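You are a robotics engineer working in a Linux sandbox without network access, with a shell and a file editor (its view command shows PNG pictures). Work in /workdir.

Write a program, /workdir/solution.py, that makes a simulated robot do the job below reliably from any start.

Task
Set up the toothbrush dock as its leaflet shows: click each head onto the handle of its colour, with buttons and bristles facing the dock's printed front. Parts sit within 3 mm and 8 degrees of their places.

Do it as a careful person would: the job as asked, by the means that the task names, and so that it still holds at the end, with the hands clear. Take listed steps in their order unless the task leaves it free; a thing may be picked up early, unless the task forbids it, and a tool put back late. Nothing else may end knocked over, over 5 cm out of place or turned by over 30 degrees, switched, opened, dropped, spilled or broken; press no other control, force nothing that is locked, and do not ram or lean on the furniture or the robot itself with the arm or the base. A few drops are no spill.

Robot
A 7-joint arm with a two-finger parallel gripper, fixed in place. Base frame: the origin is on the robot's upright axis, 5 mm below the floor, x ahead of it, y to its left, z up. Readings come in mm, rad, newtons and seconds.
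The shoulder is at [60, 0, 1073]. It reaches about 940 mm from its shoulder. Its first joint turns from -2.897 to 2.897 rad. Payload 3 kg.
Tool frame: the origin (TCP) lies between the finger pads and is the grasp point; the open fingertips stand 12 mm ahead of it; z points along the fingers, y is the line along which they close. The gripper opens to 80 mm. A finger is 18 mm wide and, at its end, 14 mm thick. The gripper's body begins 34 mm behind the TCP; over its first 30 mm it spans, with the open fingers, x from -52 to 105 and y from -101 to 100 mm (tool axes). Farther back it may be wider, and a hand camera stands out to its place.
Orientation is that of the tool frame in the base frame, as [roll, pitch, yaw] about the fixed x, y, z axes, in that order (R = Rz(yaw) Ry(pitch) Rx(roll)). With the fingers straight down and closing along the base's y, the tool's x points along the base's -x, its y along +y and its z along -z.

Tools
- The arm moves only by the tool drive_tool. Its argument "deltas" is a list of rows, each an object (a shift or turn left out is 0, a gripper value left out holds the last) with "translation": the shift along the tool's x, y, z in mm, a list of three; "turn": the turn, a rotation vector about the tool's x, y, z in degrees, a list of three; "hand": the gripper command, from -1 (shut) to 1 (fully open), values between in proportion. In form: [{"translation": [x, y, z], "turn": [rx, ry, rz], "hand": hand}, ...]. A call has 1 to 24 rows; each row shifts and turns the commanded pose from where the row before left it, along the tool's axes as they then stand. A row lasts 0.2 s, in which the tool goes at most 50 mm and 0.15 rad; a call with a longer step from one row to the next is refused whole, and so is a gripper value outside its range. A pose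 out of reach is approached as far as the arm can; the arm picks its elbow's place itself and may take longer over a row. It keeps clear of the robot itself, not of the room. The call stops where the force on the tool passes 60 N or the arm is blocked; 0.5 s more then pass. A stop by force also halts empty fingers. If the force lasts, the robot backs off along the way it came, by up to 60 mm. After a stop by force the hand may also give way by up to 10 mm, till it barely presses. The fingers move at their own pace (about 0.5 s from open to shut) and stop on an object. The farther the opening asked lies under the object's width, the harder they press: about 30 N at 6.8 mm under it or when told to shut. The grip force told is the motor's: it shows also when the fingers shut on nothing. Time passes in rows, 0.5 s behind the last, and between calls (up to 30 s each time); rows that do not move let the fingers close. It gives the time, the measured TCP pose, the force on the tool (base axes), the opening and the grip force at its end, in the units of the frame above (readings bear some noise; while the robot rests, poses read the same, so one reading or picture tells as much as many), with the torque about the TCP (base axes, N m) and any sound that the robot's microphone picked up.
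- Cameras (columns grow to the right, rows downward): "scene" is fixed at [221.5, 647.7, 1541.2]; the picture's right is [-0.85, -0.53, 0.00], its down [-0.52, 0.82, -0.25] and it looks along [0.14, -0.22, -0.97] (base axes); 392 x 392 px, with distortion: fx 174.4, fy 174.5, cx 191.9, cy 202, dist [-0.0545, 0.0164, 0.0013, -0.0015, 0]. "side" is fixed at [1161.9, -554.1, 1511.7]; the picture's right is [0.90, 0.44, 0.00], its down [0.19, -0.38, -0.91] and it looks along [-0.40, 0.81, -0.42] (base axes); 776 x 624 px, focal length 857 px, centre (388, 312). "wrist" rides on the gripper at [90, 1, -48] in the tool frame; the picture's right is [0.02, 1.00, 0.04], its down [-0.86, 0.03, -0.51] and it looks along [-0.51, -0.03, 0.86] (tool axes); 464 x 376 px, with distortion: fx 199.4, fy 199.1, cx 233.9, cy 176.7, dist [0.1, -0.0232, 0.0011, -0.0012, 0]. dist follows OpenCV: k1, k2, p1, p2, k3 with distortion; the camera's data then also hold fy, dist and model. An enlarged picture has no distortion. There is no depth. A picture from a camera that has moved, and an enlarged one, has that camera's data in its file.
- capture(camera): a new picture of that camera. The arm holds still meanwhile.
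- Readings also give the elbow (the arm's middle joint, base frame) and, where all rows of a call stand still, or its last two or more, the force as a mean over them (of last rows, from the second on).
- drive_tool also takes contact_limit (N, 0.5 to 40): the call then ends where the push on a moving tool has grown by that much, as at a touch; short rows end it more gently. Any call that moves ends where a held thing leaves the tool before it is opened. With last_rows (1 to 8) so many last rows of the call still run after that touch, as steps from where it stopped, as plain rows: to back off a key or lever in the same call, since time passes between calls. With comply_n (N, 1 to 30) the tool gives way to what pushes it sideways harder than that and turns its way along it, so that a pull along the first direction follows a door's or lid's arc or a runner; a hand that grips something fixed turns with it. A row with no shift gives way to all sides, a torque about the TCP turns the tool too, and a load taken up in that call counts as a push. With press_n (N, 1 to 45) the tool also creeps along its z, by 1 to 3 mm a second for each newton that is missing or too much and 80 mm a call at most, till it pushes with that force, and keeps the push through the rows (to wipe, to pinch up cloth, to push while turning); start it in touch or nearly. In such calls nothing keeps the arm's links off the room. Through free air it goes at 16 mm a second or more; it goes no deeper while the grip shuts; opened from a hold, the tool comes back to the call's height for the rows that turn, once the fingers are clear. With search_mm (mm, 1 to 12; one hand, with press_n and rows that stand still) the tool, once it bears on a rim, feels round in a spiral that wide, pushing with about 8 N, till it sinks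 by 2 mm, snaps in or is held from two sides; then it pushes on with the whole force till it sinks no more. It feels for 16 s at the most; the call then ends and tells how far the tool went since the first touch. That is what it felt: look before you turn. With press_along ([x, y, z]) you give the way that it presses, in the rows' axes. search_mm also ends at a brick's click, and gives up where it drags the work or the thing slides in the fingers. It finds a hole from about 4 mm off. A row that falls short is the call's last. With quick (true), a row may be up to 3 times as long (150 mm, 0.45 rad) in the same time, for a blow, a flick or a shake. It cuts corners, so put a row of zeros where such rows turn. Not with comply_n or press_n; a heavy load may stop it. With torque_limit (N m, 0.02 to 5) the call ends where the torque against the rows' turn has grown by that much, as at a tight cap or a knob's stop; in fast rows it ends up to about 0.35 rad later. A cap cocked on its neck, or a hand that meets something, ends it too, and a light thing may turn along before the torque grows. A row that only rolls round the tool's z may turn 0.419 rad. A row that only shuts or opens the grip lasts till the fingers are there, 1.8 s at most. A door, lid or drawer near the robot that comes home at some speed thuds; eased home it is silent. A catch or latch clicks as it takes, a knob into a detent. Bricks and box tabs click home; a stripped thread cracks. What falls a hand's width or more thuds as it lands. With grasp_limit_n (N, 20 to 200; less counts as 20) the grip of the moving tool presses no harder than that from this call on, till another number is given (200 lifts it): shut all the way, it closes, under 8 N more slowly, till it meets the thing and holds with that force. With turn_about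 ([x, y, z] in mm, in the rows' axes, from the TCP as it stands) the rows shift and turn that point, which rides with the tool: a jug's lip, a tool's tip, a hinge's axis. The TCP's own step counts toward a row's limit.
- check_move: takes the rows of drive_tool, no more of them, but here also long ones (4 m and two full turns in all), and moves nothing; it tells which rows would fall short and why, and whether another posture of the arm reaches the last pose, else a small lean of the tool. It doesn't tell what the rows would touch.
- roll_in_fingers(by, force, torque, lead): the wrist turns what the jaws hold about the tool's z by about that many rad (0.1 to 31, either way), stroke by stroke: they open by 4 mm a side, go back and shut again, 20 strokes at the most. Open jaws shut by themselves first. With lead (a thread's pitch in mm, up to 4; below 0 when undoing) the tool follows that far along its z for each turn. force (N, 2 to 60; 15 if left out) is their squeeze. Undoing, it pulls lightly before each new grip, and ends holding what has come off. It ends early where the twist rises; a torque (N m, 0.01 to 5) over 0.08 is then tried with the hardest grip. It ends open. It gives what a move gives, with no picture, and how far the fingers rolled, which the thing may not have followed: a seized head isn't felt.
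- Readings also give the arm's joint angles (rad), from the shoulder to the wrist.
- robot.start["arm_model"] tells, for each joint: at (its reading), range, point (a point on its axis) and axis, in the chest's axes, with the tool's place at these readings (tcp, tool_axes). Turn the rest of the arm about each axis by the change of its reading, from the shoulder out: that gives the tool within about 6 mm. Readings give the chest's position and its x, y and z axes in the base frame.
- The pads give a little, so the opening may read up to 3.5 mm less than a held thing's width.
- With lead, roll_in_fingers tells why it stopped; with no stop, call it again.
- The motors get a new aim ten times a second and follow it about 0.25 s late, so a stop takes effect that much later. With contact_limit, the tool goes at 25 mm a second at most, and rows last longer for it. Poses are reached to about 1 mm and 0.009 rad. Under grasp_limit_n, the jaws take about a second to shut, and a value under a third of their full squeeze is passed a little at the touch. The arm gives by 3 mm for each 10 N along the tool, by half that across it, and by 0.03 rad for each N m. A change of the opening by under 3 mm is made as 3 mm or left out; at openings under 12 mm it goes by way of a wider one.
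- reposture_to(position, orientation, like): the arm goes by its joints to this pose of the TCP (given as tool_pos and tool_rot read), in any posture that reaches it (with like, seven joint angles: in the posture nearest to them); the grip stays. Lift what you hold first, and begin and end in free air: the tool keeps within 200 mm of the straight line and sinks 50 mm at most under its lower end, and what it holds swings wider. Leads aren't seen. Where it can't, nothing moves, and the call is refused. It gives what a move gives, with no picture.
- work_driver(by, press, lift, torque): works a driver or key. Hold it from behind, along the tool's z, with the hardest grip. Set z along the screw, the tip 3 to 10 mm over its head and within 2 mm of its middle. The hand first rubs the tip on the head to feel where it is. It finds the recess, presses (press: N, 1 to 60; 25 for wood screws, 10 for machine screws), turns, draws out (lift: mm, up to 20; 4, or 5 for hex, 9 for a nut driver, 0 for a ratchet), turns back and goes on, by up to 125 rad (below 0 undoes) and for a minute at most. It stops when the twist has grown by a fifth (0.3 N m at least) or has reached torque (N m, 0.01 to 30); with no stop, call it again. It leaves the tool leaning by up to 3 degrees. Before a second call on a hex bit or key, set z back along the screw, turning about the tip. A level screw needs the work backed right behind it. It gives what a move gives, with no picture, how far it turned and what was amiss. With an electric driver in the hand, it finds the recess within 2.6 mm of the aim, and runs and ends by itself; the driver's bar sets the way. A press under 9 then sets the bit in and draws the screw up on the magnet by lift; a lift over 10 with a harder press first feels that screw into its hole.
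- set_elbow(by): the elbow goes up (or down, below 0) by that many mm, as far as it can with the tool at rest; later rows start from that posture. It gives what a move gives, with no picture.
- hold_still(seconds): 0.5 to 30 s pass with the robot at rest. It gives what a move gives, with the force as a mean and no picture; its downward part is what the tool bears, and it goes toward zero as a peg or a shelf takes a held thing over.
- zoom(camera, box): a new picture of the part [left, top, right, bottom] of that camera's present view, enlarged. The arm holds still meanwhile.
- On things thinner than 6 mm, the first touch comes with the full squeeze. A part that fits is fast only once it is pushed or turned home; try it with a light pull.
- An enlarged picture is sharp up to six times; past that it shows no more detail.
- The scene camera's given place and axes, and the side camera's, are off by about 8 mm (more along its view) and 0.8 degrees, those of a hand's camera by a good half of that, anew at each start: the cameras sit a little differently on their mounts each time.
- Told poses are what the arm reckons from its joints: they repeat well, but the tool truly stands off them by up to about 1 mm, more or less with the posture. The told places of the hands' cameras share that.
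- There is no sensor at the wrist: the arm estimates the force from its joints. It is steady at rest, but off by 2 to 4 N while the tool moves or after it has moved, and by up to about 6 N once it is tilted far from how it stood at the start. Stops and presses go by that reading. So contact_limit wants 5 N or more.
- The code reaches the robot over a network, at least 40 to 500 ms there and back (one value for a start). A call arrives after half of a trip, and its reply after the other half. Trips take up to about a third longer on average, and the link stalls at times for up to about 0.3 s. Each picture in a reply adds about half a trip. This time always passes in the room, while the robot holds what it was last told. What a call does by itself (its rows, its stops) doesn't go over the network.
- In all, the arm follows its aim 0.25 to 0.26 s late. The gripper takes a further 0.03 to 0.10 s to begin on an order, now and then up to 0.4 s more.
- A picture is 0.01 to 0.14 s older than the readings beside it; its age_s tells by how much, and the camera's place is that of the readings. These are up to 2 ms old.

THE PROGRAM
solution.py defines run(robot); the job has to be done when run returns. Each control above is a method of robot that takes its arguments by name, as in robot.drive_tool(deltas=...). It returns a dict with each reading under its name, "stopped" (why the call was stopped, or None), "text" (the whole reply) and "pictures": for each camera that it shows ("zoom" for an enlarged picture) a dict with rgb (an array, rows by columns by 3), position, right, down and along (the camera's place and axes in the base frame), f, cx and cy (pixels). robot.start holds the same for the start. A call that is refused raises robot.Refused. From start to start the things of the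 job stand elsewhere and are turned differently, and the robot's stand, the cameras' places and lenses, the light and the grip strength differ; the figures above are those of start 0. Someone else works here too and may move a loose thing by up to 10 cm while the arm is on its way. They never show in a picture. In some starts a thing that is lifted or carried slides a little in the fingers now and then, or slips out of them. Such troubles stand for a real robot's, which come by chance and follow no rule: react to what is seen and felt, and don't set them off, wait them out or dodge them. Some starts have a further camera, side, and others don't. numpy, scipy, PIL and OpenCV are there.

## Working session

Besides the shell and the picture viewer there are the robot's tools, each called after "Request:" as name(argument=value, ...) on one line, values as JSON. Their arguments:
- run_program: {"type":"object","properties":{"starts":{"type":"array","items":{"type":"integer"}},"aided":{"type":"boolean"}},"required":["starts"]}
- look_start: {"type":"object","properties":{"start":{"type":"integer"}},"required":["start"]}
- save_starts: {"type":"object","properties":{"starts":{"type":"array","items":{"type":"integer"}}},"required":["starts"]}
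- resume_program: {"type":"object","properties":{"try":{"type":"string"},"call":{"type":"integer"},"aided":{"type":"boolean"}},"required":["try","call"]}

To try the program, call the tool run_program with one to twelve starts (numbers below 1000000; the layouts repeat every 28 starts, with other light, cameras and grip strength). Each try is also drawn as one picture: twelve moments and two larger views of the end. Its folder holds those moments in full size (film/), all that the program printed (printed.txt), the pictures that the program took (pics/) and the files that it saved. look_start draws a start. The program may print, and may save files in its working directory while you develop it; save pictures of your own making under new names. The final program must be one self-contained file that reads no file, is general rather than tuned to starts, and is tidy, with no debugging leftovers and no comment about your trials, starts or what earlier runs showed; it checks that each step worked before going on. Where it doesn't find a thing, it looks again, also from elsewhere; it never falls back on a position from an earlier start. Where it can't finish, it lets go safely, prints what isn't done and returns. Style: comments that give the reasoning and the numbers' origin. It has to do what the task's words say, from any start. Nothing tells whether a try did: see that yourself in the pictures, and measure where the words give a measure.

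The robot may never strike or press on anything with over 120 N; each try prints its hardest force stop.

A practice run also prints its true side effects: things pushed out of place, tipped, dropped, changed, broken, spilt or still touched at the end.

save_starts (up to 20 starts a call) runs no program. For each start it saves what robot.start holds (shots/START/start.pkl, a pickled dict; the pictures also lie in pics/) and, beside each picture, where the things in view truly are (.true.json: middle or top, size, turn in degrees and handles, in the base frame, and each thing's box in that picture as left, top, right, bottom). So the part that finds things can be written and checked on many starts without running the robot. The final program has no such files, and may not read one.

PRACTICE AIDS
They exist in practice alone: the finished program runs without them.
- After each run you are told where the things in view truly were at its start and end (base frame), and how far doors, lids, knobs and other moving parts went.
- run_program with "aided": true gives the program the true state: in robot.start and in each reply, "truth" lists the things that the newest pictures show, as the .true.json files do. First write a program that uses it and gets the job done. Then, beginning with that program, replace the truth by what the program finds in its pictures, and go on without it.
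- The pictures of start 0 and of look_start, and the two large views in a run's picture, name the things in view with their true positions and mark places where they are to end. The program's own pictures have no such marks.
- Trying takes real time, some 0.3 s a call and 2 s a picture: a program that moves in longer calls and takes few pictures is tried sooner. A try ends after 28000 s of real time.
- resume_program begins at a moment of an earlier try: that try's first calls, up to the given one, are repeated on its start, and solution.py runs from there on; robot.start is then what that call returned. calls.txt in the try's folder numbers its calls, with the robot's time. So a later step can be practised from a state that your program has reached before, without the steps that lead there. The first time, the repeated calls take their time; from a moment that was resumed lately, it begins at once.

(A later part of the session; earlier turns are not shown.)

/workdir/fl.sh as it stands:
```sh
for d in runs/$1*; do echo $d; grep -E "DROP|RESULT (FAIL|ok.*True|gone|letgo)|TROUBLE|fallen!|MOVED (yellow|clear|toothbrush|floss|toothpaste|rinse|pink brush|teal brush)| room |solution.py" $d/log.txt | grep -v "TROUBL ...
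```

Request:
run_program(starts=[97,92,94,68,34,29], aided=true)

```text
start 97: the program ran to its end; ended at 958 s after 555 calls; force stops 0; side effects: none; picture: runs/028_start97/film.png
truly, at the start (base frame, mm): toothbrush dock middle [662.0, 174.0, 844.0], turned -42.0 degrees; teal toothbrush handle middle [482.0, 542.0, 901.0], turned 105.0 degrees; pink toothbrush handle middle [442.0, 597.0, 901.0], turned -165.0 degrees; yellow brush head middle [334.0, 550.0, 859.0], turned 180.0 degrees; yellow brush head middle [426.0, 451.0, 859.0], turned -139.0 degrees; clear brush cover middle [503.0, 473.0, 868.0], turned 10.0 degrees; floss box middle [444.0, 376.0, 847.0], turned -42.0 degrees; toothpaste tube middle [496.0, 346.0, 884.0], turned 99.0 degrees; rinse cup middle [543.0, 404.0, 863.0], turned -163.0 degrees; teal brush head middle [393.0, 480.0, 859.0], turned -67.0 degrees; pink brush head middle [354.0, 495.0, 859.0], turned -10.0 degrees; toothbrush tray middle [466.0, 474.0, 830.0], turned -54.0 degrees; tumbler middle [707.0, 470.0, 869.0], turned -83.0 degrees
truly, at the end (base frame, mm): toothbrush dock middle [662.0, 175.0, 844.0], turned -42.0 degrees; teal toothbrush handle middle [632.0, 214.0, 918.0], turned -41.0 degrees; pink toothbrush handle middle [676.0, 176.0, 918.0], turned -37.0 degrees; yellow brush head middle [729.0, 147.0, 885.0], turned -41.0 degrees; yellow brush head middle [748.0, 130.0, 885.0], turned -41.0 degrees; clear brush cover middle [739.0, 139.0, 885.0], turned -43.0 degrees; floss box middle [688.0, 104.0, 865.0], turned -41.0 degrees; toothpaste tube middle [747.0, 66.0, 901.0], turned -42.0 degrees; rinse cup middle [572.0, 254.0, 880.0], turned -154.0 degrees; teal brush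 head middle [632.0, 213.0, 1007.0], turned -41.0 degrees; pink brush head middle [676.0, 175.0, 1007.0], turned -43.0 degrees; printer power key middle [895.0, 269.0, 864.0], slid to -0.0 (shut 0.0, open 2.0); next name key middle [918.0, 244.0, 864.0], slid to -0.0 (shut 0.0, open 2.0); print key middle [940.0, 219.0, 864.0], slid to -0.0 (shut 0.0, open 2.0); teaspoon middle [802.0, 381.0, 826.0], turned -6.0 degrees; toothbrush dock leaflet middle [933.0, -132.0, 952.0], turned -50.0 degrees
truly, parts that move: printer power key slides from 0 (shut) to 2 (open) mm: -0 at the start, -0 to -0 on the way, -0 at the end; left drawer slides from 0 (shut) to 340 (open) mm: 42.2 at the start, 42.2 to 42.2 on the way, 42.2 at the end; next name key slides from 0 (shut) to 2 (open) mm: -0 at the start, -0 to -0 on the way, -0 at the end; print key slides from 0 (shut) to 2 (open) mm: -0 at the start, -0 to -0 on the way, -0 at the end; scale tare button slides from 0 (shut) to 2 (open) mm: -0 at the start, -0 to -0 on the way, -0 at the end

start 92: the program ran to its end; ended at 1037 s after 567 calls; force stops 1, the hardest at 60 N; side effects: none; picture: runs/028_start92/film.png
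truly, at the start (base frame, mm): toothbrush dock middle [671.0, 310.0, 845.0], turned -52.0 degrees; teal toothbrush handle middle [435.0, 609.0, 895.0], turned -90.0 degrees; pink toothbrush handle middle [391.0, 649.0, 895.0], turned -149.0 degrees; yellow brush head middle [399.0, 502.0, 858.0], turned -122.0 degrees; yellow brush head middle [361.0, 563.0, 858.0], turned 17.0 degrees; clear brush cover middle [482.0, 556.0, 865.0], turned 57.0 degrees; floss box middle [456.0, 484.0, 847.0], turned 138.0 degrees; toothpaste tube middle [483.0, 440.0, 879.0], turned -9.0 degrees; rinse cup middle [531.0, 497.0, 861.0], turned 121.0 degrees; teal brush head middle [380.0, 528.0, 858.0], turned -74.0 degrees; pink brush head middle [342.0, 585.0, 858.0], turned 163.0 degrees; toothbrush tray middle [434.0, 546.0, 832.0], turned -42.0 degrees
truly, at the end (base frame, mm): toothbrush dock middle [671.0, 310.0, 845.0], turned -52.0 degrees; teal toothbrush handle middle [652.0, 349.0, 910.0], turned -56.0 degrees; pink toothbrush handle middle [683.0, 308.0, 910.0], turned -53.0 degrees; yellow brush head middle [738.0, 257.0, 881.0], turned -53.0 degrees; yellow brush head middle [724.0, 275.0, 881.0], turned -49.0 degrees; clear brush cover middle [732.0, 267.0, 880.0], turned 126.0 degrees; floss box middle [682.0, 244.0, 862.0], turned 128.0 degrees; toothpaste tube middle [728.0, 202.0, 895.0], turned -53.0 degrees; rinse cup middle [607.0, 394.0, 876.0], turned 164.0 degrees; teal brush head middle [652.0, 348.0, 988.0], turned -51.0 degrees; pink brush head middle [683.0, 307.0, 988.0], turned -50.0 degrees; printer power key middle [869.0, 420.0, 867.0], slid to -0.0 (shut 0.0, open 2.0); next name key middle [892.0, 395.0, 867.0], slid to -0.0 (shut 0.0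, open 2.0); print key middle [915.0, 369.0, 867.0], slid to -0.0 (shut 0.0, open 2.0); tumbler middle [733.0, 566.0, 866.0], turned -73.0 degrees; teaspoon middle [795.0, 494.0, 830.0], turned 64.0 degrees
truly, parts that move: scale tare button slides from 0 (shut) to 2 (open) mm: -0 at the start, -0 to -0 on the way, -0 at the end; left drawer slides from 0 (shut) to 340 (open) mm: 0 at the start, 0 to 0 on the way, 0 at the end; printer power key slides from 0 (shut) to 2 (open) mm: -0 at the start, -0 to -0 on the way, -0 at the end; next name key slides from 0 (shut) to 2 (open) mm: -0 at the start, -0 to -0 on the way, -0 at the end; print key slides from 0 (shut) to 2 (open) mm: -0 at the start, -0 to -0 on the way, -0 at the end

start 94: the program ran to its end; ended at 1075 s after 512 calls; force stops 0; side effects: none; picture: runs/028_start94/film.png
truly, at the start (base frame, mm): toothbrush dock middle [567.0, 545.0, 837.0], turned -48.0 degrees; teal toothbrush handle middle [250.0, 798.0, 892.0], turned -128.0 degrees; pink toothbrush handle middle [195.0, 834.0, 892.0], turned -129.0 degrees; yellow brush head middle [126.0, 764.0, 851.0], turned 170.0 degrees; yellow brush head middle [157.0, 712.0, 851.0], turned 13.0 degrees; clear brush cover middle [312.0, 747.0, 859.0], turned -103.0 degrees; floss box middle [293.0, 653.0, 840.0], turned -19.0 degrees; toothpaste tube middle [329.0, 621.0, 875.0], turned -78.0 degrees; rinse cup middle [375.0, 720.0, 854.0], turned -142.0 degrees; teal brush head middle [216.0, 670.0, 851.0], turned -124.0 degrees; pink brush head middle [216.0, 706.0, 851.0], turned -59.0 degrees
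truly, at the end (base frame, mm): toothbrush dock middle [567.0, 545.0, 837.0], turned -48.0 degrees; teal toothbrush handle middle [543.0, 587.0, 909.0], turned -51.0 degrees; pink toothbrush handle middle [581.0, 543.0, 909.0], turned -46.0 degrees; yellow brush head middle [646.0, 492.0, 876.0], turned -48.0 degrees; yellow brush head middle [629.0, 511.0, 876.0], turned -48.0 degrees; clear brush cover middle [639.0, 503.0, 876.0], turned -48.0 degrees; floss box middle [586.0, 474.0, 856.0], turned 132.0 degrees; toothpaste tube middle [640.0, 431.0, 892.0], turned 133.0 degrees; rinse cup middle [488.0, 631.0, 871.0], turned -49.0 degrees; teal brush head middle [542.0, 586.0, 996.0], turned -47.0 degrees; pink brush head middle [581.0, 543.0, 996.0], turned -47.0 degrees; print key middle [698.0, 688.0, 857.0], slid to -0.0 (shut 0.0, open 2.0); next name key middle [671.0, 708.0, 857.0], slid to -0.0 (shut 0.0, open 2.0); printer power key middle [644.0, 729.0, 857.0], slid to -0.0 (shut 0.0, open 2.0); teaspoon middle [567.0, 752.0, 819.0], turned 58.0 degrees; tumbler middle [510.0, 808.0, 857.0], turned -37.0 degrees
truly, parts that move: printer power key slides from 0 (shut) to 2 (open) mm: -0 at the start, -0 to -0 on the way, -0 at the end; next name key slides from 0 (shut) to 2 (open) mm: -0 at the start, -0 to -0 on the way, -0 at the end; print key slides from 0 (shut) to 2 (open) mm: -0 at the start, -0 to -0 on the way, -0 at the end; left drawer slides from 0 (shut) to 340 (open) mm: 37 at the start, 37 to 37 on the way, 37 at the end; scale tare button slides from 0 (shut) to 2 (open) mm: -0 at the start, -0 to -0 on the way, -0 at the end; soap dispenser pump slides from 0 (shut) to 13 (open) mm: -0 at the start, -0 to -0 on the way, -0 at the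 end; thermometer key slides from 0 (shut) to 2 (open) mm: -0 at the start, -0 to -0 on the way, -0 at the end

start 68: the program ran to its end; ended at 781 s after 482 calls; force stops 0; side effects: none; picture: runs/028_start68/film.png
truly, at the start (base frame, mm): toothbrush dock middle [687.0, 283.0, 838.0], turned -40.0 degrees; teal toothbrush handle middle [471.0, 657.0, 888.0], turned -57.0 degrees; pink toothbrush handle middle [433.0, 704.0, 888.0], turned -99.0 degrees; yellow brush head middle [370.0, 648.0, 851.0], turned 166.0 degrees; yellow brush head middle [415.0, 587.0, 851.0], turned -76.0 degrees; clear brush cover middle [511.0, 603.0, 859.0], turned 108.0 degrees; floss box middle [454.0, 513.0, 840.0], turned 121.0 degrees; toothpaste tube middle [491.0, 480.0, 873.0], turned 24.0 degrees; rinse cup middle [539.0, 524.0, 854.0], turned -42.0 degrees; teal brush head middle [383.0, 622.0, 851.0], turned 26.0 degrees; pink brush head middle [431.0, 562.0, 851.0], turned -121.0 degrees
truly, at the end (base frame, mm): toothbrush dock middle [687.0, 283.0, 838.0], turned -40.0 degrees; teal toothbrush handle middle [659.0, 317.0, 904.0], turned -41.0 degrees; pink toothbrush handle middle [700.0, 284.0, 904.0], turned -41.0 degrees; yellow brush head middle [766.0, 245.0, 874.0], turned -39.0 degrees; yellow brush head middle [748.0, 259.0, 874.0], turned -40.0 degrees; clear brush cover middle [758.0, 252.0, 874.0], turned -40.0 degrees; floss box middle [713.0, 220.0, 856.0], turned 140.0 degrees; toothpaste tube middle [767.0, 188.0, 888.0], turned 139.0 degrees; rinse cup middle [604.0, 351.0, 869.0], turned -78.0 degrees; teal brush head middle [659.0, 316.0, 984.0], turned -42.0 degrees; pink brush head middle [700.0, 283.0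, 984.0], turned -38.0 degrees; next name key middle [850.0, 373.0, 860.0], slid to -0.0 (shut 0.0, open 2.0); print key middle [871.0, 346.0, 860.0], slid to -0.0 (shut 0.0, open 2.0); printer power key middle [830.0, 400.0, 860.0], slid to -0.0 (shut 0.0, open 2.0); label printer middle [906.0, 393.0, 837.0], turned -53.0 degrees; teaspoon middle [780.0, 500.0, 823.0], turned 14.0 degrees
truly, parts that move: printer power key slides from 0 (shut) to 2 (open) mm: -0 at the start, -0 to -0 on the way, -0 at the end; next name key slides from 0 (shut) to 2 (open) mm: -0 at the start, -0 to -0 on the way, -0 at the end; print key slides from 0 (shut) to 2 (open) mm: -0 at the start, -0 to -0 on the way, -0 at the end; left drawer slides from 0 (shut) to 340 (open) mm: 0 at the start, 0 to 0 on the way, 0 at the end; tape cover turns from 0 (shut) to 115 (open) degrees: -0 at the start, -0 to -0 on the way, -0 at the end; scale tare button slides from 0 (shut) to 2 (open) mm: -0 at the start, -0 to -0 on the way, -0 at the end; thermometer key slides from 0 (shut) to 1 (open) mm: -0 at the start, -0 to -0 on the way, -0 at the end

start 34: the program ran to its end; ended at 1406 s after 574 calls; force stops 0; side effects: none; picture: runs/028_start34/film.png
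truly, at the start (base frame, mm): toothbrush dock middle [500.0, 417.0, 847.0], turned -38.0 degrees; teal toothbrush handle middle [215.0, 687.0, 898.0], turned 15.0 degrees; pink toothbrush handle middle [167.0, 723.0, 898.0], turned -104.0 degrees; yellow brush head middle [123.0, 649.0, 861.0], turned 152.0 degrees; yellow brush head middle [144.0, 595.0, 861.0], turned -94.0 degrees; clear brush cover middle [263.0, 650.0, 868.0], turned 140.0 degrees; floss box middle [228.0, 552.0, 850.0], turned -111.0 degrees; toothpaste tube middle [278.0, 520.0, 882.0], turned 19.0 degrees; rinse cup middle [311.0, 585.0, 863.0], turned 171.0 degrees; teal brush head middle [213.0, 585.0, 861.0], turned -134.0 degrees; pink brush head middle [151.0, 624.0, 861.0], turned 16.0 degrees
truly, at the end (base frame, mm): toothbrush dock middle [500.0, 416.0, 847.0], turned -39.0 degrees; teal toothbrush handle middle [215.0, 687.0, 898.0], turned 15.0 degrees; pink toothbrush handle middle [167.0, 723.0, 898.0], turned -104.0 degrees; yellow brush head middle [579.0, 380.0, 884.0], turned -38.0 degrees; yellow brush head middle [561.0, 395.0, 884.0], turned -38.0 degrees; clear brush cover middle [571.0, 389.0, 883.0], turned 141.0 degrees; floss box middle [228.0, 552.0, 850.0], turned -111.0 degrees; toothpaste tube middle [456.0, 592.0, 835.0], turned -25.0 degrees; rinse cup middle [276.0, 598.0, 863.0], turned 158.0 degrees; teal brush head middle [213.0, 585.0, 861.0], turned -134.0 degrees; pink brush head middle [151.0, 624.0, 861.0], turned 16.0 degrees; tumbler middle [480.0, 679.0, 874.0], turned -61.0 degrees; teaspoon middle [557.0, 642.0, 832.0], turned 50.0 degrees; printer power key middle [626.0, 615.0, 869.0], slid to -0.0 (shut 0.0, open 2.0); next name key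 middle [645.0, 587.0, 869.0], slid to -0.0 (shut 0.0, open 2.0); scale tare button middle [491.0, 783.0, 844.0], slid to -0.0 (shut 0.0, open 2.0)
truly, parts that move: print key slides from 0 (shut) to 2 (open) mm: -0 at the start, -0 to -0 on the way, -0 at the end; next name key slides from 0 (shut) to 2 (open) mm: -0 at the start, -0 to -0 on the way, -0 at the end; printer power key slides from 0 (shut) to 2 (open) mm: -0 at the start, -0 to -0 on the way, -0 at the end; left drawer slides from 0 (shut) to 340 (open) mm: 0 at the start, 0 to 0 on the way, 0 at the end; scale tare button slides from 0 (shut) to 2 (open) mm: -0 at the start, -0 to -0 on the way, -0 at the end; soap dispenser pump slides from 0 (shut) to 13 (open) mm: -0 at the start, -0 to -0 on the way, -0 at the end; antacid flip lid turns from 0 (shut) to 165 (open) degrees: -0 at the start, -0 to -0 on the way, -0 at the end
Stopped: the fingers did not close on the toothpaste tube.
Not done: the toothpaste tube has not been seen in its place.
Not done: the floss box has not been seen in its place.
Not done: the cup has not been seen in its place.
Not done: the teal handle has not been seen in its place.
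Not done: the pink handle has not been seen in its place.
Not done: the teal head has not been seen in its place.
Not done: the pink head has not been seen in its place.

start 29: the program ran to its end; ended at 868 s after 521 calls; force stops 0; side effects: none; picture: runs/028_start29/film.png
truly, at the start (base frame, mm): toothbrush dock middle [475.0, 424.0, 837.0], turned -13.0 degrees; teal toothbrush handle middle [198.0, 689.0, 889.0], turned 141.0 degrees; pink toothbrush handle middle [142.0, 716.0, 889.0], turned -113.0 degrees; yellow brush head middle [79.0, 610.0, 851.0], turned -169.0 degrees; yellow brush head middle [208.0, 545.0, 851.0], turned -100.0 degrees; clear brush cover middle [250.0, 640.0, 859.0], turned -163.0 degrees; floss box middle [250.0, 535.0, 840.0], turned -69.0 degrees; toothpaste tube middle [297.0, 532.0, 873.0], turned -161.0 degrees; rinse cup middle [322.0, 607.0, 854.0], turned 73.0 degrees; teal brush head middle [157.0, 564.0, 851.0], turned -74.0 degrees; pink brush head middle [150.0, 614.0, 851.0], turned 33.0 degrees; toothbrush tray middle [215.0, 625.0, 824.0], turned -26.0 degrees; tumbler middle [430.0, 710.0, 861.0], turned -31.0 degrees; printer power key middle [579.0, 626.0, 858.0], slid to -0.0 (shut 0.0, open 2.0); next name key middle [607.0, 606.0, 858.0], slid to -0.0 (shut 0.0, open 2.0); print key middle [634.0, 586.0, 858.0], slid to -0.0 (shut 0.0, open 2.0)
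truly, at the end (base frame, mm): toothbrush dock middle [475.0, 424.0, 837.0], turned -13.0 degrees; teal toothbrush handle middle [433.0, 443.0, 905.0], turned -16.0 degrees; pink toothbrush handle middle [486.0, 431.0, 905.0], turned -15.0 degrees; yellow brush head middle [565.0, 426.0, 875.0], turned -14.0 degrees; yellow brush head middle [542.0, 431.0, 875.0], turned -12.0 degrees; clear brush cover middle [554.0, 430.0, 874.0], turned 166.0 degrees; floss box middle [527.0, 377.0, 856.0], turned 167.0 degrees; toothpaste tube middle [594.0, 374.0, 889.0], turned -16.0 degrees; rinse cup middle [365.0, 449.0, 870.0], turned -157.0 degrees; teal brush head middle [433.0, 443.0, 988.0], turned -11.0 degrees; pink brush head middle [486.0, 430.0, 988.0], turned -14.0 degrees; print key middle [634.0, 586.0, 858.0], slid to -0.0 (shut 0.0, open 2.0); next name key middle [607.0, 606.0, 858.0], slid to -0.0 (shut 0.0, open 2.0); printer power key middle [579.0, 626.0, 858.0], slid to -0.0 (shut 0.0, open 2.0); label printer middle [654.0, 641.0, 836.0], turned -36.0 degrees; toothbrush dock leaflet middle [842.0, 213.0, 946.0], turned -34.0 degrees
truly, parts that move: printer power key slides from 0 (shut) to 2 (open) mm: -0 at the start, -0 to -0 on the way, -0 at the end; next name key slides from 0 (shut) to 2 (open) mm: -0 at the start, -0 to -0 on the way, -0 at the end; print key slides from 0 (shut) to 2 (open) mm: -0 at the start, -0 to -0 on the way, -0 at the end; left drawer slides from 0 (shut) to 340 (open) mm: 50.5 at the start, 50.5 to 50.5 on the way, 50.5 at the end; scale tare button slides from 0 (shut) to 2 (open) mm: -0 at the start, -0 to -0 on the way, -0 at the end; tape cover turns from 0 (shut) to 115 (open) degrees: -0 at the start, -0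 to -0 on the way, -0 at the end; thermometer key slides from 0 (shut) to 1 (open) mm: -0 at the start, -0 to -0 on the way, -0 at the end
```

```bash
cd /workdir && python3 jd.py 028 105 | grep -v MOVED | head -50; bash fl.sh 028_start34 100 30; grep -B4 -A2 "passed its limit" runs/028_start92/log.txt | cut -c1-110
```

```text
028_start29 worst 1.3 3 [] snaps 2 521 
028_start34 worst 462.2 95 ['teal toothbrush handle 349.9 54', 'pink toothbrush handle 462.2 65', 'floss box 358.3 72'] snaps 0 574 Stopped: the fingers did not close on the toothpaste tube.|Not done: t
     215 TROUBLE a move ended early (stopped in row 18: the held thing left the tool; the commanded pose is no
     242 fallen! toothpaste tube 5 0.92 err -0.1 0.1 0.1 yaw -0 tilt 94/94
     255 TROUBLE the fingers did not close on the toothpaste tube
     281 fallen! toothpaste tube 5 0.93 err -0.0 -0.1 -0.1 yaw 0 tilt 94/94
     318 TROUBLE the toothpaste tube is no longer where it was
028_start68 worst 1.8 2 [] snaps 2 482 
028_start92 worst 1.3 4 [] snaps 2 567 
028_start94 worst 1.7 3 [] snaps 2 512 
028_start97 worst 1.8 5 [] snaps 2 555 
     15 !! None ["out of reach, approached as far as the arm can: row 4 (row 4: the arm would meet the robot's
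runs/028_start34
215 TROUBLE row 18: the held thing left the tool; the commanded pose is now the measured one)
219 MOVED tube [396 378 835] 76 94
242 fallen! tube 5 0.92 err -0.1 0.1 0.1 yaw -0 tilt 94/94
255 TROUBLE the fingers did not close on the tube
281 fallen! tube 5 0.93 err -0 -0.1 -0.1 yaw 0 tilt 94/94
316 MOVED tube [431 461 965] -180 77
318 TROUBLE the tube is no longer where it was
321 MOVED tube [493 407 1063] 101 82
323 MOVED tube [505 406 1064] 166 82
326 MOVED tube [386 360 1165] 138 87
328 MOVED tube [357 325 1136] 138 87
330 MOVED tube [351 388 1164] 138 87
332 MOVED tube [408 388 1186] 138 87
334 MOVED tube [432 322 1164] 138 87
337 MOVED tube [180 606 1163] 138 87
339 MOVED tube [151 570 1134] 138 87
341 MOVED tube [145 634 1162] 138 87
343 MOVED tube [203 635 1184] 138 87
345 MOVED tube [226 568 1163] 138 87
348 MOVED tube [110 848 1057] 160 90
351 MOVED tube [143 860 1021] -120 92
353 MOVED tube [107 835 1012] -48 56
353 fallen! tube 4 0.44 err 42.5 61.5 -157.3 yaw -1 tilt 92/56
357 MOVED tube [7 745 1160] 138 84
359 MOVED tube [-22 709 1131] 138 84
361 MOVED tube [-27 773 1160] 138 84
363 MOVED tube [30 773 1181] 138 83
365 MOVED tube [54 707 1159] 138 83
367 MOVED tube [143 877 1032] 162 92
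369 MOVED tube [169 866 1026] -120 90
541    push -3.24 5.90 13.82 [0.4 0.6]
542    push -6.24 5.40 17.66 [0.8 0.6]
543    push -9.24 5.20 20.89 [0.5 0.8]
544    push -12.24 4.60 25.31 [1.2 1.1]
545 !! stopped in row 3: the force on the tool passed its limit at 60 N (the readings are from after the stop)
545    push -15.24 0.10 27.78 [0.7 0.8]
555 inspect teal head 2 0.79 0.43 1.07 err -0.6 -0.3 -0.7 yaw -0 tilt 0/0
```

```bash
cd /workdir; wc -l src/*.py; cat build.sh; cat res.sh; cat fault.sh; ls runs | tail -12
```

```text
    95 src/s10_core.py
   117 src/s20_shape.py
    84 src/s25_models.py
   212 src/s30_view.py
    64 src/s35_find.py
   252 src/s37_depth.py
   184 src/s40_arm.py
    48 src/s45_eye.py
   144 src/s50_plan.py
   143 src/s55_parts.py
   281 src/s60_scene.py
   375 src/s70_job.py
    19 src/x1.py
    31 src/x2.py
    65 src/x3.py
    30 src/x4.py
     9 src/x5.py
    33 src/xbase.py
    46 src/xdebug.py
    47 src/xfault.py
    15 src/xresume.py
  2294 total
#!/bin/bash
# ./build.sh dev | final
cd /workdir
if [ "$1" = final ]; then cat src/s[0-9]*.py | grep -v '#D$' > solution.py; else cat src/s[0-9]*.py src/xdebug.py $2 > solution.py; fi
python3 -c "import runpy; runpy.run_path('solution.py')" && wc -l solution.py
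./build.sh dev src/xresume.py; echo "RESUME=('$1',$2,'$3')" >> solution.py
[ -n "$4" ] && cat >> solution.py <<F
_ls=Job.work
def work(self):
    self.steps=self.steps[:$4]; return _ls(self)
Job.work=work
F
python3 -c "import runpy; runpy.run_path('solution.py')"
./build.sh dev src/xfault.py; echo "DROPS=dict($1)" >> solution.py; python3 -c "import runpy; runpy.run_path('solution.py')"
026_start36
026_start38
027_start56
027_start59
027_start62
027_start63
028_start29
028_start34
028_start68
028_start92
028_start94
028_start97
```

```bash
cd /workdir; cat src/s70_job.py
```

```text
# ----------------------------------------------------------------------------
# The job
# ----------------------------------------------------------------------------

class Job:
    def __init__(self, robot):
        self.steps = leaflet_steps()
        self.parts = sum(self.steps, [])
        self.arm = Arm(robot)
        self.scene = Scene(self.arm, self.parts)
        self.eye = self.scene.eye
        self.expected = None    # the hand's pose in the held part's frame, as far as it is known without looking
        self.slides = [0]       # by how many mm the part may have slid from there
        self.misses = []    # hand poses at which taking a part failed

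    def do(self):
        """Works until all is seen in place. A job without mishap takes about 20 moves and checks."""
        troubles, unsure = [], True
        for _ in range(80):
            try:
                if unsure:
                    self.take_stock()
                unsure = False
                if self.work():
                    return
            except Trouble as trouble:
                note('TROUBLE', trouble)  #D
                troubles, unsure = [*troubles, str(trouble)], True
                self.back_off()
                if troubles.count(str(trouble)) > 3 or len(troubles) > 12:
                    raise
        raise Trouble('the parts do not stay in their places')

    def take_stock(self):
        if self.scene.measured:
            self.scene.follow_dock()
        else:
            self.scene.measure()
        if not self.arm.held:
            self.scene.seek()

    def work(self):
        """Makes the next move or check. Tells whether the job is done."""
        if self.arm.held:
            self.put(self.plan([self.arm.held])[2])
            return False
        fallen = [part for part in self.scene.bodies() if lean(part.T) > 25]
        for step in [fallen, *self.steps]:
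            todo = [part for part in step if not self.scene.sits(part)]
            if todo:
                part, grip, place = self.plan(todo)
                self.take(part, grip)
                self.put(place)
                return False
            if not all(part.checked for part in step):
                self.scene.inspect(step)
                return False
        # The spare heads are under the cover, and the last step has just been checked.
        return all(self.scene.inspect(step) for step in self.steps[1:-1])

    def back_off(self):
        arm = self.arm
        if arm.held:
            arm.jaws(0)    # the fingers may still be closing on nothing
            if arm.width < 2:
                self.scene.lose(arm.held)
                arm.forget_part()
        if self.scene.dock:
            arm.drive(straight(arm.aim, self.scene.room().drawn_in(shifted(arm.aim, UP * 2 * HOVER)), 10))

    def plan(self, parts):
        """(part, grip, place) for the first of these parts that has a free move."""
        for part in parts:
            if part.T is None:
                raise Trouble(f'the {part.name} was not found')
            if part.clicked:    # pulling at it would draw its handle out of the dock
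                raise Trouble(f'the {part.name} is clicked on, but does not sit true')
            cost, grip, place = self.next_move(part)
            note('plan', part.name, 1, cost, grip and gripinfo(grip), grip and self.scene.dock.own(place[:3, 3]), grip and lean(place))  #D
            if grip:
                return part, grip, place
        return self.make_room(parts[0])

    def make_room(self, blocked):
        """(part, grip, rest) of a move that takes a neighbour out of the hand's way."""
        scene = self.scene
        loose = [part for part in scene.bodies(blocked, scene.dock) if scene.is_loose(part) and part.set_aside < 3]
        rooms = {part: Room(self.arm, -np.inf, [part], NOTHING) for part in loose}
        ways, bare = [], scene.room(blocked, *loose)
        for cost, grip in [] if self.arm.held else bare.options(blocked.all_grips(bare.cloud), [blocked.T]):
            parts = [part for part in loose if rooms[part].risk(blocked.T @ grip.approach, grip.opening) == np.inf]
            ways.append((cost + sum(5 + 5 * part.set_aside for part in parts) + 10 * (not grip.rights), parts))
        for part in dict.fromkeys(part for _, parts in sorted(ways, key=lambda way: way[0]) for part in parts):
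            taking = self.takes(part)
            for spot in scene.spots(part)[::-1]:    # the rests on the dock may be needed yet
                # Beyond the hand's widest part, and not just where it already is.
                if norm((spot - blocked.middle())[:2]) > 130 and norm((spot - part.middle())[:2]) > 25:
                    _, grip, rest = scene.room(part).best_move(taking[:12], self.rests(part, [spot], taking), part.rise)
                    if grip:
                        note('room', part.name, len(taking), gripinfo(grip), scene.dock.own(spot))  #D
                        part.set_aside += 1
                        return part, grip, rest
        raise Trouble(f'there is no free way to move the {blocked.name}')

    def next_move(self, part):
        """(cost, grip, place) of the part's next move, if possible straight to its seat.

        A part that stands turned the wrong way, or lies, may have no grip that will do at both ends.
        It is then stood at a rest, turned as suits, and taken anew. If it lies so that it cannot
        even be stood up, it is first laid down elsewhere."""
        scene, room = self.scene, self.scene.room(part)
        taking = [(0, self.arm.grip)] if self.arm.held else self.takes(part)
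        goals = [scene.place(part.seat, yaw) for yaw in range(0, 360, part.period)]
        move = room.best_move([option for option in taking if not option[1].rough], goals, part.rise)
        if taking and move[0] > taking[0][0] + REGRIP + 3:    # else no regrip can be cheaper
            righting = [option for option in taking if option[1].rights]
            giving = room.options(part.grips, goals, part.rise)
            for spots in np.split(scene.spots(part), [len(part.rests)]):    # the dock before the tray
                move = room.regrip(righting, giving, self.rests(part, spots, righting), move)
                if move[1]:
                    return move
            if lean(part.T) > 80:
                return self.lay_elsewhere(part, taking)
        return move

    def lay_elsewhere(self, part, taking):
        """(cost, grip, place) of a move after which a lying part can be stood up.

        It is held as nearly level as the hand allows, and sinks the rest when it is let go."""
        room, spots = self.scene.room(part), self.scene.spots(part)
        rests, ways = self.rests(part, spots, taking), []
        for (cost, grip), tip in itertools.product(taking[:20:1 + min(len(taking) // 6, 3)], (0, -25, 25, -50, 50)):
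            T = part.T @ grip.approach @ turn('y', tip) @ inverse(grip.T)
            if abs(lean(T) - 90) < min(abs(lean(part.T) - 90) + 5, 55):
                ways.append((cost + abs(lean(T) - 90) / 8, grip, T))
        for cost, grip, T in sorted(ways, key=lambda way: way[0]):
            held, level = (part.on_origin(turn('y', sink) @ turn('z', -heading(T[:3, 2])) @ T)
                           for sink in (0, 90 - lean(T)))
            giving = [(other.cost, dataclasses.replace(other, T=inverse(held.T) @ level.T @ other.approach))
                      for other in sorted(level.rough_grips(NOTHING, [0]), key=lambda other: other.cost)
                      if other.rights and room.best_move([(0, other)], rests[::2])[1]]
            move = room.regrip([(cost, grip)], giving, self.rests(part, spots, taking, held.T))
            if move[1]:
                return move
        return NO_MOVE

    def takes(self, part):
        """(cost, grip) of the grips that are free now, best first. One like a failed one costs more."""
        def doubt(T):
            return sum(4 for miss in self.misses if norm(untwist(inverse(miss) @ T) * [1, 1, 1, 25, 25, 25]) < 10)

        room = self.scene.room(part)
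        options = [(cost + doubt(part.T @ grip.approach), grip)
                   for cost, grip in room.options(part.all_grips(room.cloud), [part.T])]
        return sorted(options, key=lambda option: option[0])

    def rests(self, part, spots, taking, attitude=np.eye(4)):
        """The free poses of a part at these spots. Its seat is no rest for a rough grip."""
        room, rough = self.scene.room(part), any(grip.rough for _, grip in taking)
        rests = []
        for spot in spots:
            poses = [standing(spot, heading(self.scene.dock.T[:3, 0]) + yaw) @ attitude for yaw in range(0, 360, 15)]
            if not self.is_seat(part, spot):
                things = room.plan_view(spot[2])
                rests += [T for T in poses if things.query(part.moved(T).cloud()[:, :2])[0].min() > 3.5]
            elif not rough:
                rests += poses
        return rests

    def is_seat(self, part, spot):
        return norm(self.scene.dock.own(spot) - part.seat) < 1

    def hover(self, T, height):
        if not self.scene.travel(shifted(T, UP * height)):
            raise Trouble('a place was out of reach')

    def take(self, part, grip):
        arm, scene = self.arm, self.scene
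        arm.jaws(grip.opening)
        self.hover(part.T @ grip.approach, HOVER)
        near = [other for other in scene.bodies(part, scene.dock)
                if norm(other.middle() - part.middle()) < 220 and other.last is None]
        scene.review([self.eye.view()], near)
        if any(other.T is None for other in near):
            raise Trouble(f'something near the {part.name} has been moved')
        try:
            self.close_in(part, grip)
        except Trouble:
            self.misses.append(part.T @ grip.approach)
            scene.lose(part)
            arm.jaws(grip.opening)
            raise
        arm.held, arm.grip = part, dataclasses.replace(grip, width=arm.width)
        self.expected = grip.T @ pose((inverse(part.T @ grip.approach) @ arm.T)[:3, 3])
        self.slides = part.slides(self.expected, 0)
        arm.hold(self.expected)
        part.checked = False
        arm.go(shifted(arm.aim, UP * HOVER), step=8, contact_limit=25)

    def close_in(self, part, grip):
        """Looks from above, and again with the fingers beside the part, before they shut."""
        arm, others, views = self.arm, self.scene.bodies(part), []
        tipping = 0.05 if lean(part.T) > 4 else 0
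        for _ in range(2):
            views.append(self.eye.view(part.corners(), 8))
            found = fit(part, views, others, (3, 3, 2, tipping, tipping, 0.1, 0), (5, 3, 1.5, 0.7))
            note(' see', deg(inverse(part.T) @ found.T), agreement(found, views[-1:], others), err(found))  #D
            if agreement(found, views, others) < SEEN - 0.1:
                raise Trouble(f'the {part.name} is no longer where it was')
            part.T = found.T
            self.scene.ground(part)
            arm.ease(part.T @ grip.approach, 2, contact_limit=12)
        # Pinched hard by the very tips, a light part can shoot out.
        arm.jaws(0, grasp_limit_n=min(part.squeeze, 30) if grip.rough else part.squeeze)
        note(' shut', arm.width, grip.width, arm.reply['finger_force'])  #D
        if not max(grip.width - 5.5, 2) < arm.width < grip.width + 3:    # the pads give by up to 3.5 mm
            raise Trouble(f'the fingers did not close on the {part.name}')

    def in_hand(self, place):
        """Measures how the held part sits in the fingers. Gives the view, which also shows the place."""
        arm, part, grip = self.arm, self.arm.held, self.arm.grip
        if arm.width < 2:
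            raise Trouble(f'the {part.name} slipped out of the fingers')
        if grip.width - arm.width > 0.35:    # the reading wavers by 0.3 mm
            slides = part.slides(self.expected, grip.width - arm.width)
            self.expected, self.slides = shifted(self.expected, UP * slides[0]), slides - slides[0]
            grip.width = arm.width
        arm.hold(self.expected)
        view = self.eye.view([*part.corners(), place[:3, 3]], 8)
        found = find_held(part, view, self.scene.bodies(part), arm.T, self.slides, part.slim or grip.rough)
        note(' held', deg(inverse(part.T) @ found.T), agreement(found, [view], self.scene.bodies(part)), err(found), arm.width, arm.reply['finger_force'])  #D
        if agreement(found, [view], self.scene.bodies(part)) > SEEN - 0.15:
            arm.hold(inverse(found.T) @ arm.T)
        return view

    def sighted(self, place):
        """The place as it is seen beside the held part, so that the camera's errors cancel."""
        scene, part = self.scene, self.arm.held
        views = [self.in_hand(place)]
        if not scene.on_dock(part):
            return place
        views.append(self.eye.round_about(place[:3, 3], 130))
        if part.base and self.is_seat(part, place[:3, 3]):
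            base, spread = part.base, (1.5, 1.5, 0.4, 0.02, 0.02, 0, 0)
        else:
            base, spread = scene.dock, (2, 2, 0.4, 0, 0, 0.003, 0)
        found = fit(base, views, scene.bodies(base), spread, (3, 2, 1, 0.6))
        note(' base', deg(inverse(base.T) @ found.T), agreement(found, views, scene.bodies(base)))  #D
        if agreement(found, views, scene.bodies(base)) < SEEN - 0.1:
            if self.arm.grip.rough:    # so slanted, the camera may well look past the dock
                return place
            raise Trouble(f'the place for the {part.name} is not seen where it was')
        if base is part.base:
            return pose(found.at(UP * base.shape.high[2]) - UP * part.depth * part.scale, place[:3, :3])
        return found.T @ inverse(base.T) @ place

    def put(self, place):
        """Carries the held part to a place, lowers it till it bears, and lets go."""
        arm, part, grip = self.arm, self.arm.held, self.arm.grip
        seat = self.is_seat(part, place[:3, 3])
        depth, rise = (part.depth * part.scale, part.rise) if seat else (0, HOVER)
        self.hover(place @ grip.T, rise)
        # If it lands on the rim twice, the aim is varied along the camera's line of sight.
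        for aside in (0, 0, 1.3, -1.3):
            left = self.lower(place, depth, aside * np.cross(arm.T[:3, 1], UP))
            if left < (depth - 4 if part.base else depth / 2) or (not seat and left < 5):
                break
            arm.go(shifted(arm.aim, UP * (rise - depth)), step=10)
        else:
            grip.rough = True
            if not part.paint and part.last is not None and left > 50:    # the cover's closed end has met the heads
                grip.approach = self.expected = part.upending() @ grip.T
                arm.hold(self.expected)
            raise Trouble(f'the {part.name} does not go into its place')
        self.release(place)
        if seat and (not part.clicked if part.base else part.push > TOUCH and abs(left) > 2):
            self.press(part)
        if lean(place) > 45:    # it may roll when it is let go
            self.scene.lose(part)
            self.scene.seek()

    def release(self, place):
        """Lets go and rises. Bristles can catch on a pad, which would then lift the part again;
        where there is room, a short wipe downward and a wide opening free them."""
        arm, room, opening = self.arm, self.scene.room(), self.arm.grip.opening
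        arm.jaws(opening)
        arm.held.T = place
        arm.forget_part()
        low, high = shifted(arm.aim, -2.5 * UP), shifted(arm.aim, HOVER * UP)
        if room.clearance(low, opening) > 3:
            arm.go(low, step=2)
        for wider in (opening + 16, opening + 8):
            if wider < 45 and all(room.clearance(T, wider) > 4 for T in [low, *straight(low, high, 15)]):
                arm.jaws(wider)
                break
        arm.go(high, step=10, contact_limit=15)

    def lower(self, place, depth, aside):
        """One try at lowering the held part. Gives the mm that it then still lacks."""
        arm, part, grip = self.arm, self.arm.held, self.arm.grip
        self.sighted(place)
        T = place @ grip.T
        if self.scene.room(part).clearance(T, arm.width) < -1 or arm.spare(T) < -5:
            raise Trouble(f'the {part.name} has slid so far that the hand would not be free')
        if arm.drive(straight(arm.aim, shifted(T, UP * (depth + 6)), 10), contact_limit=12):
            T = shifted(self.sighted(place), aside) @ grip.T
            self.push_home(part, T, depth)
        if arm.width < 2:
            raise Trouble(f'the {part.name} slipped out of the fingers')
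        left = (arm.T - T)[2, 3]
        if left > max(0.8 * depth, 3):    # it stands on the rim, which tells how low it truly hangs
            self.expected[2, 3], self.slides = grip.T[2, 3] + min(left - depth, 10), [0]
        return left

    def push_home(self, part, T, depth):
        """Lowers the hand from just over the seat's rim toward T, until the part bears.

        The arm gives like a spring, so each 3 mm of aim past a touch add about 5 N."""
        arm = self.arm
        arm.ease(shifted(T, UP * (depth + 2)))
        unloaded = arm.force[2]
        deepest = -39
        if not depth:    # bare fingertips would meet a flat top far too hard
            ground = part.moved(T @ inverse(arm.grip.T)).cloud()[:, 2].min()
            deepest = max(ground + 1.5 - lowest(fingers(arm.grip.opening), T).min(), -18)
        for height in [*np.arange(depth - 3, deepest, -3.0), deepest]:
            arm.drive([shifted(T, UP * height)] * 3)
            left, force = (arm.T - T)[2, 3], arm.force[2] - unloaded
            note('   push', height, left, force, (arm.T - T)[:2, 3])  #D
            part.clicked |= bool(part.base and depth) and arm.heard('snap', 'click')
            if left > 0.8 * depth or not depth:    # on a rim or on the flat, more force would only do harm
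                enough = 9
            else:
                home = part.clicked if part.base else left < 2
                enough = part.push / 2 if home else part.push
            if (force > enough and left - height > 2) or left < (-4 if depth else -12) or arm.reply['stopped']:
                break
        arm.go(shifted(T, UP * left), step=4)

    def press(self, part):
        """Presses a part home with the shut fingertips, where the grip alone could not."""
        arm = self.arm
        arm.jaws(0)
        T = pose(part.at(UP * part.shape.high[2]), arm.T[:3, :3]) @ pose(-12 * UP)
        self.push_home(part, T, part.depth * part.scale)
        arm.go(shifted(arm.aim, UP * HOVER), step=10)

    def let_go(self):
        """Stands what is still held on the nearest free flat spot."""
        part, scene = self.arm.held, self.scene
        if part:
            self.arm.grip.rough = True
            taking = [(0, self.arm.grip)]
            rests = self.rests(part, scene.spots(part), taking)
            place = scene.room(part).best_move(taking, rests)[2]
            if place is not None:
                self.put(place)

    def report(self):
        for part in self.parts:
            if not part.checked:
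                print(f'Not done: the {part.name} has not been seen in its place.')
            elif part.base and not part.clicked:
                print(f'Not done: the {part.name} was not heard to click.')


def run(robot):
    job = Job(robot)
    DEBUG['job'] = job  #D
    for action in (job.do, job.let_go):
        try:
            action()
        except Exception as trouble:    # whatever it is, a held part still has to be set down
            print(f'Stopped: {trouble}.')
    job.report()
```

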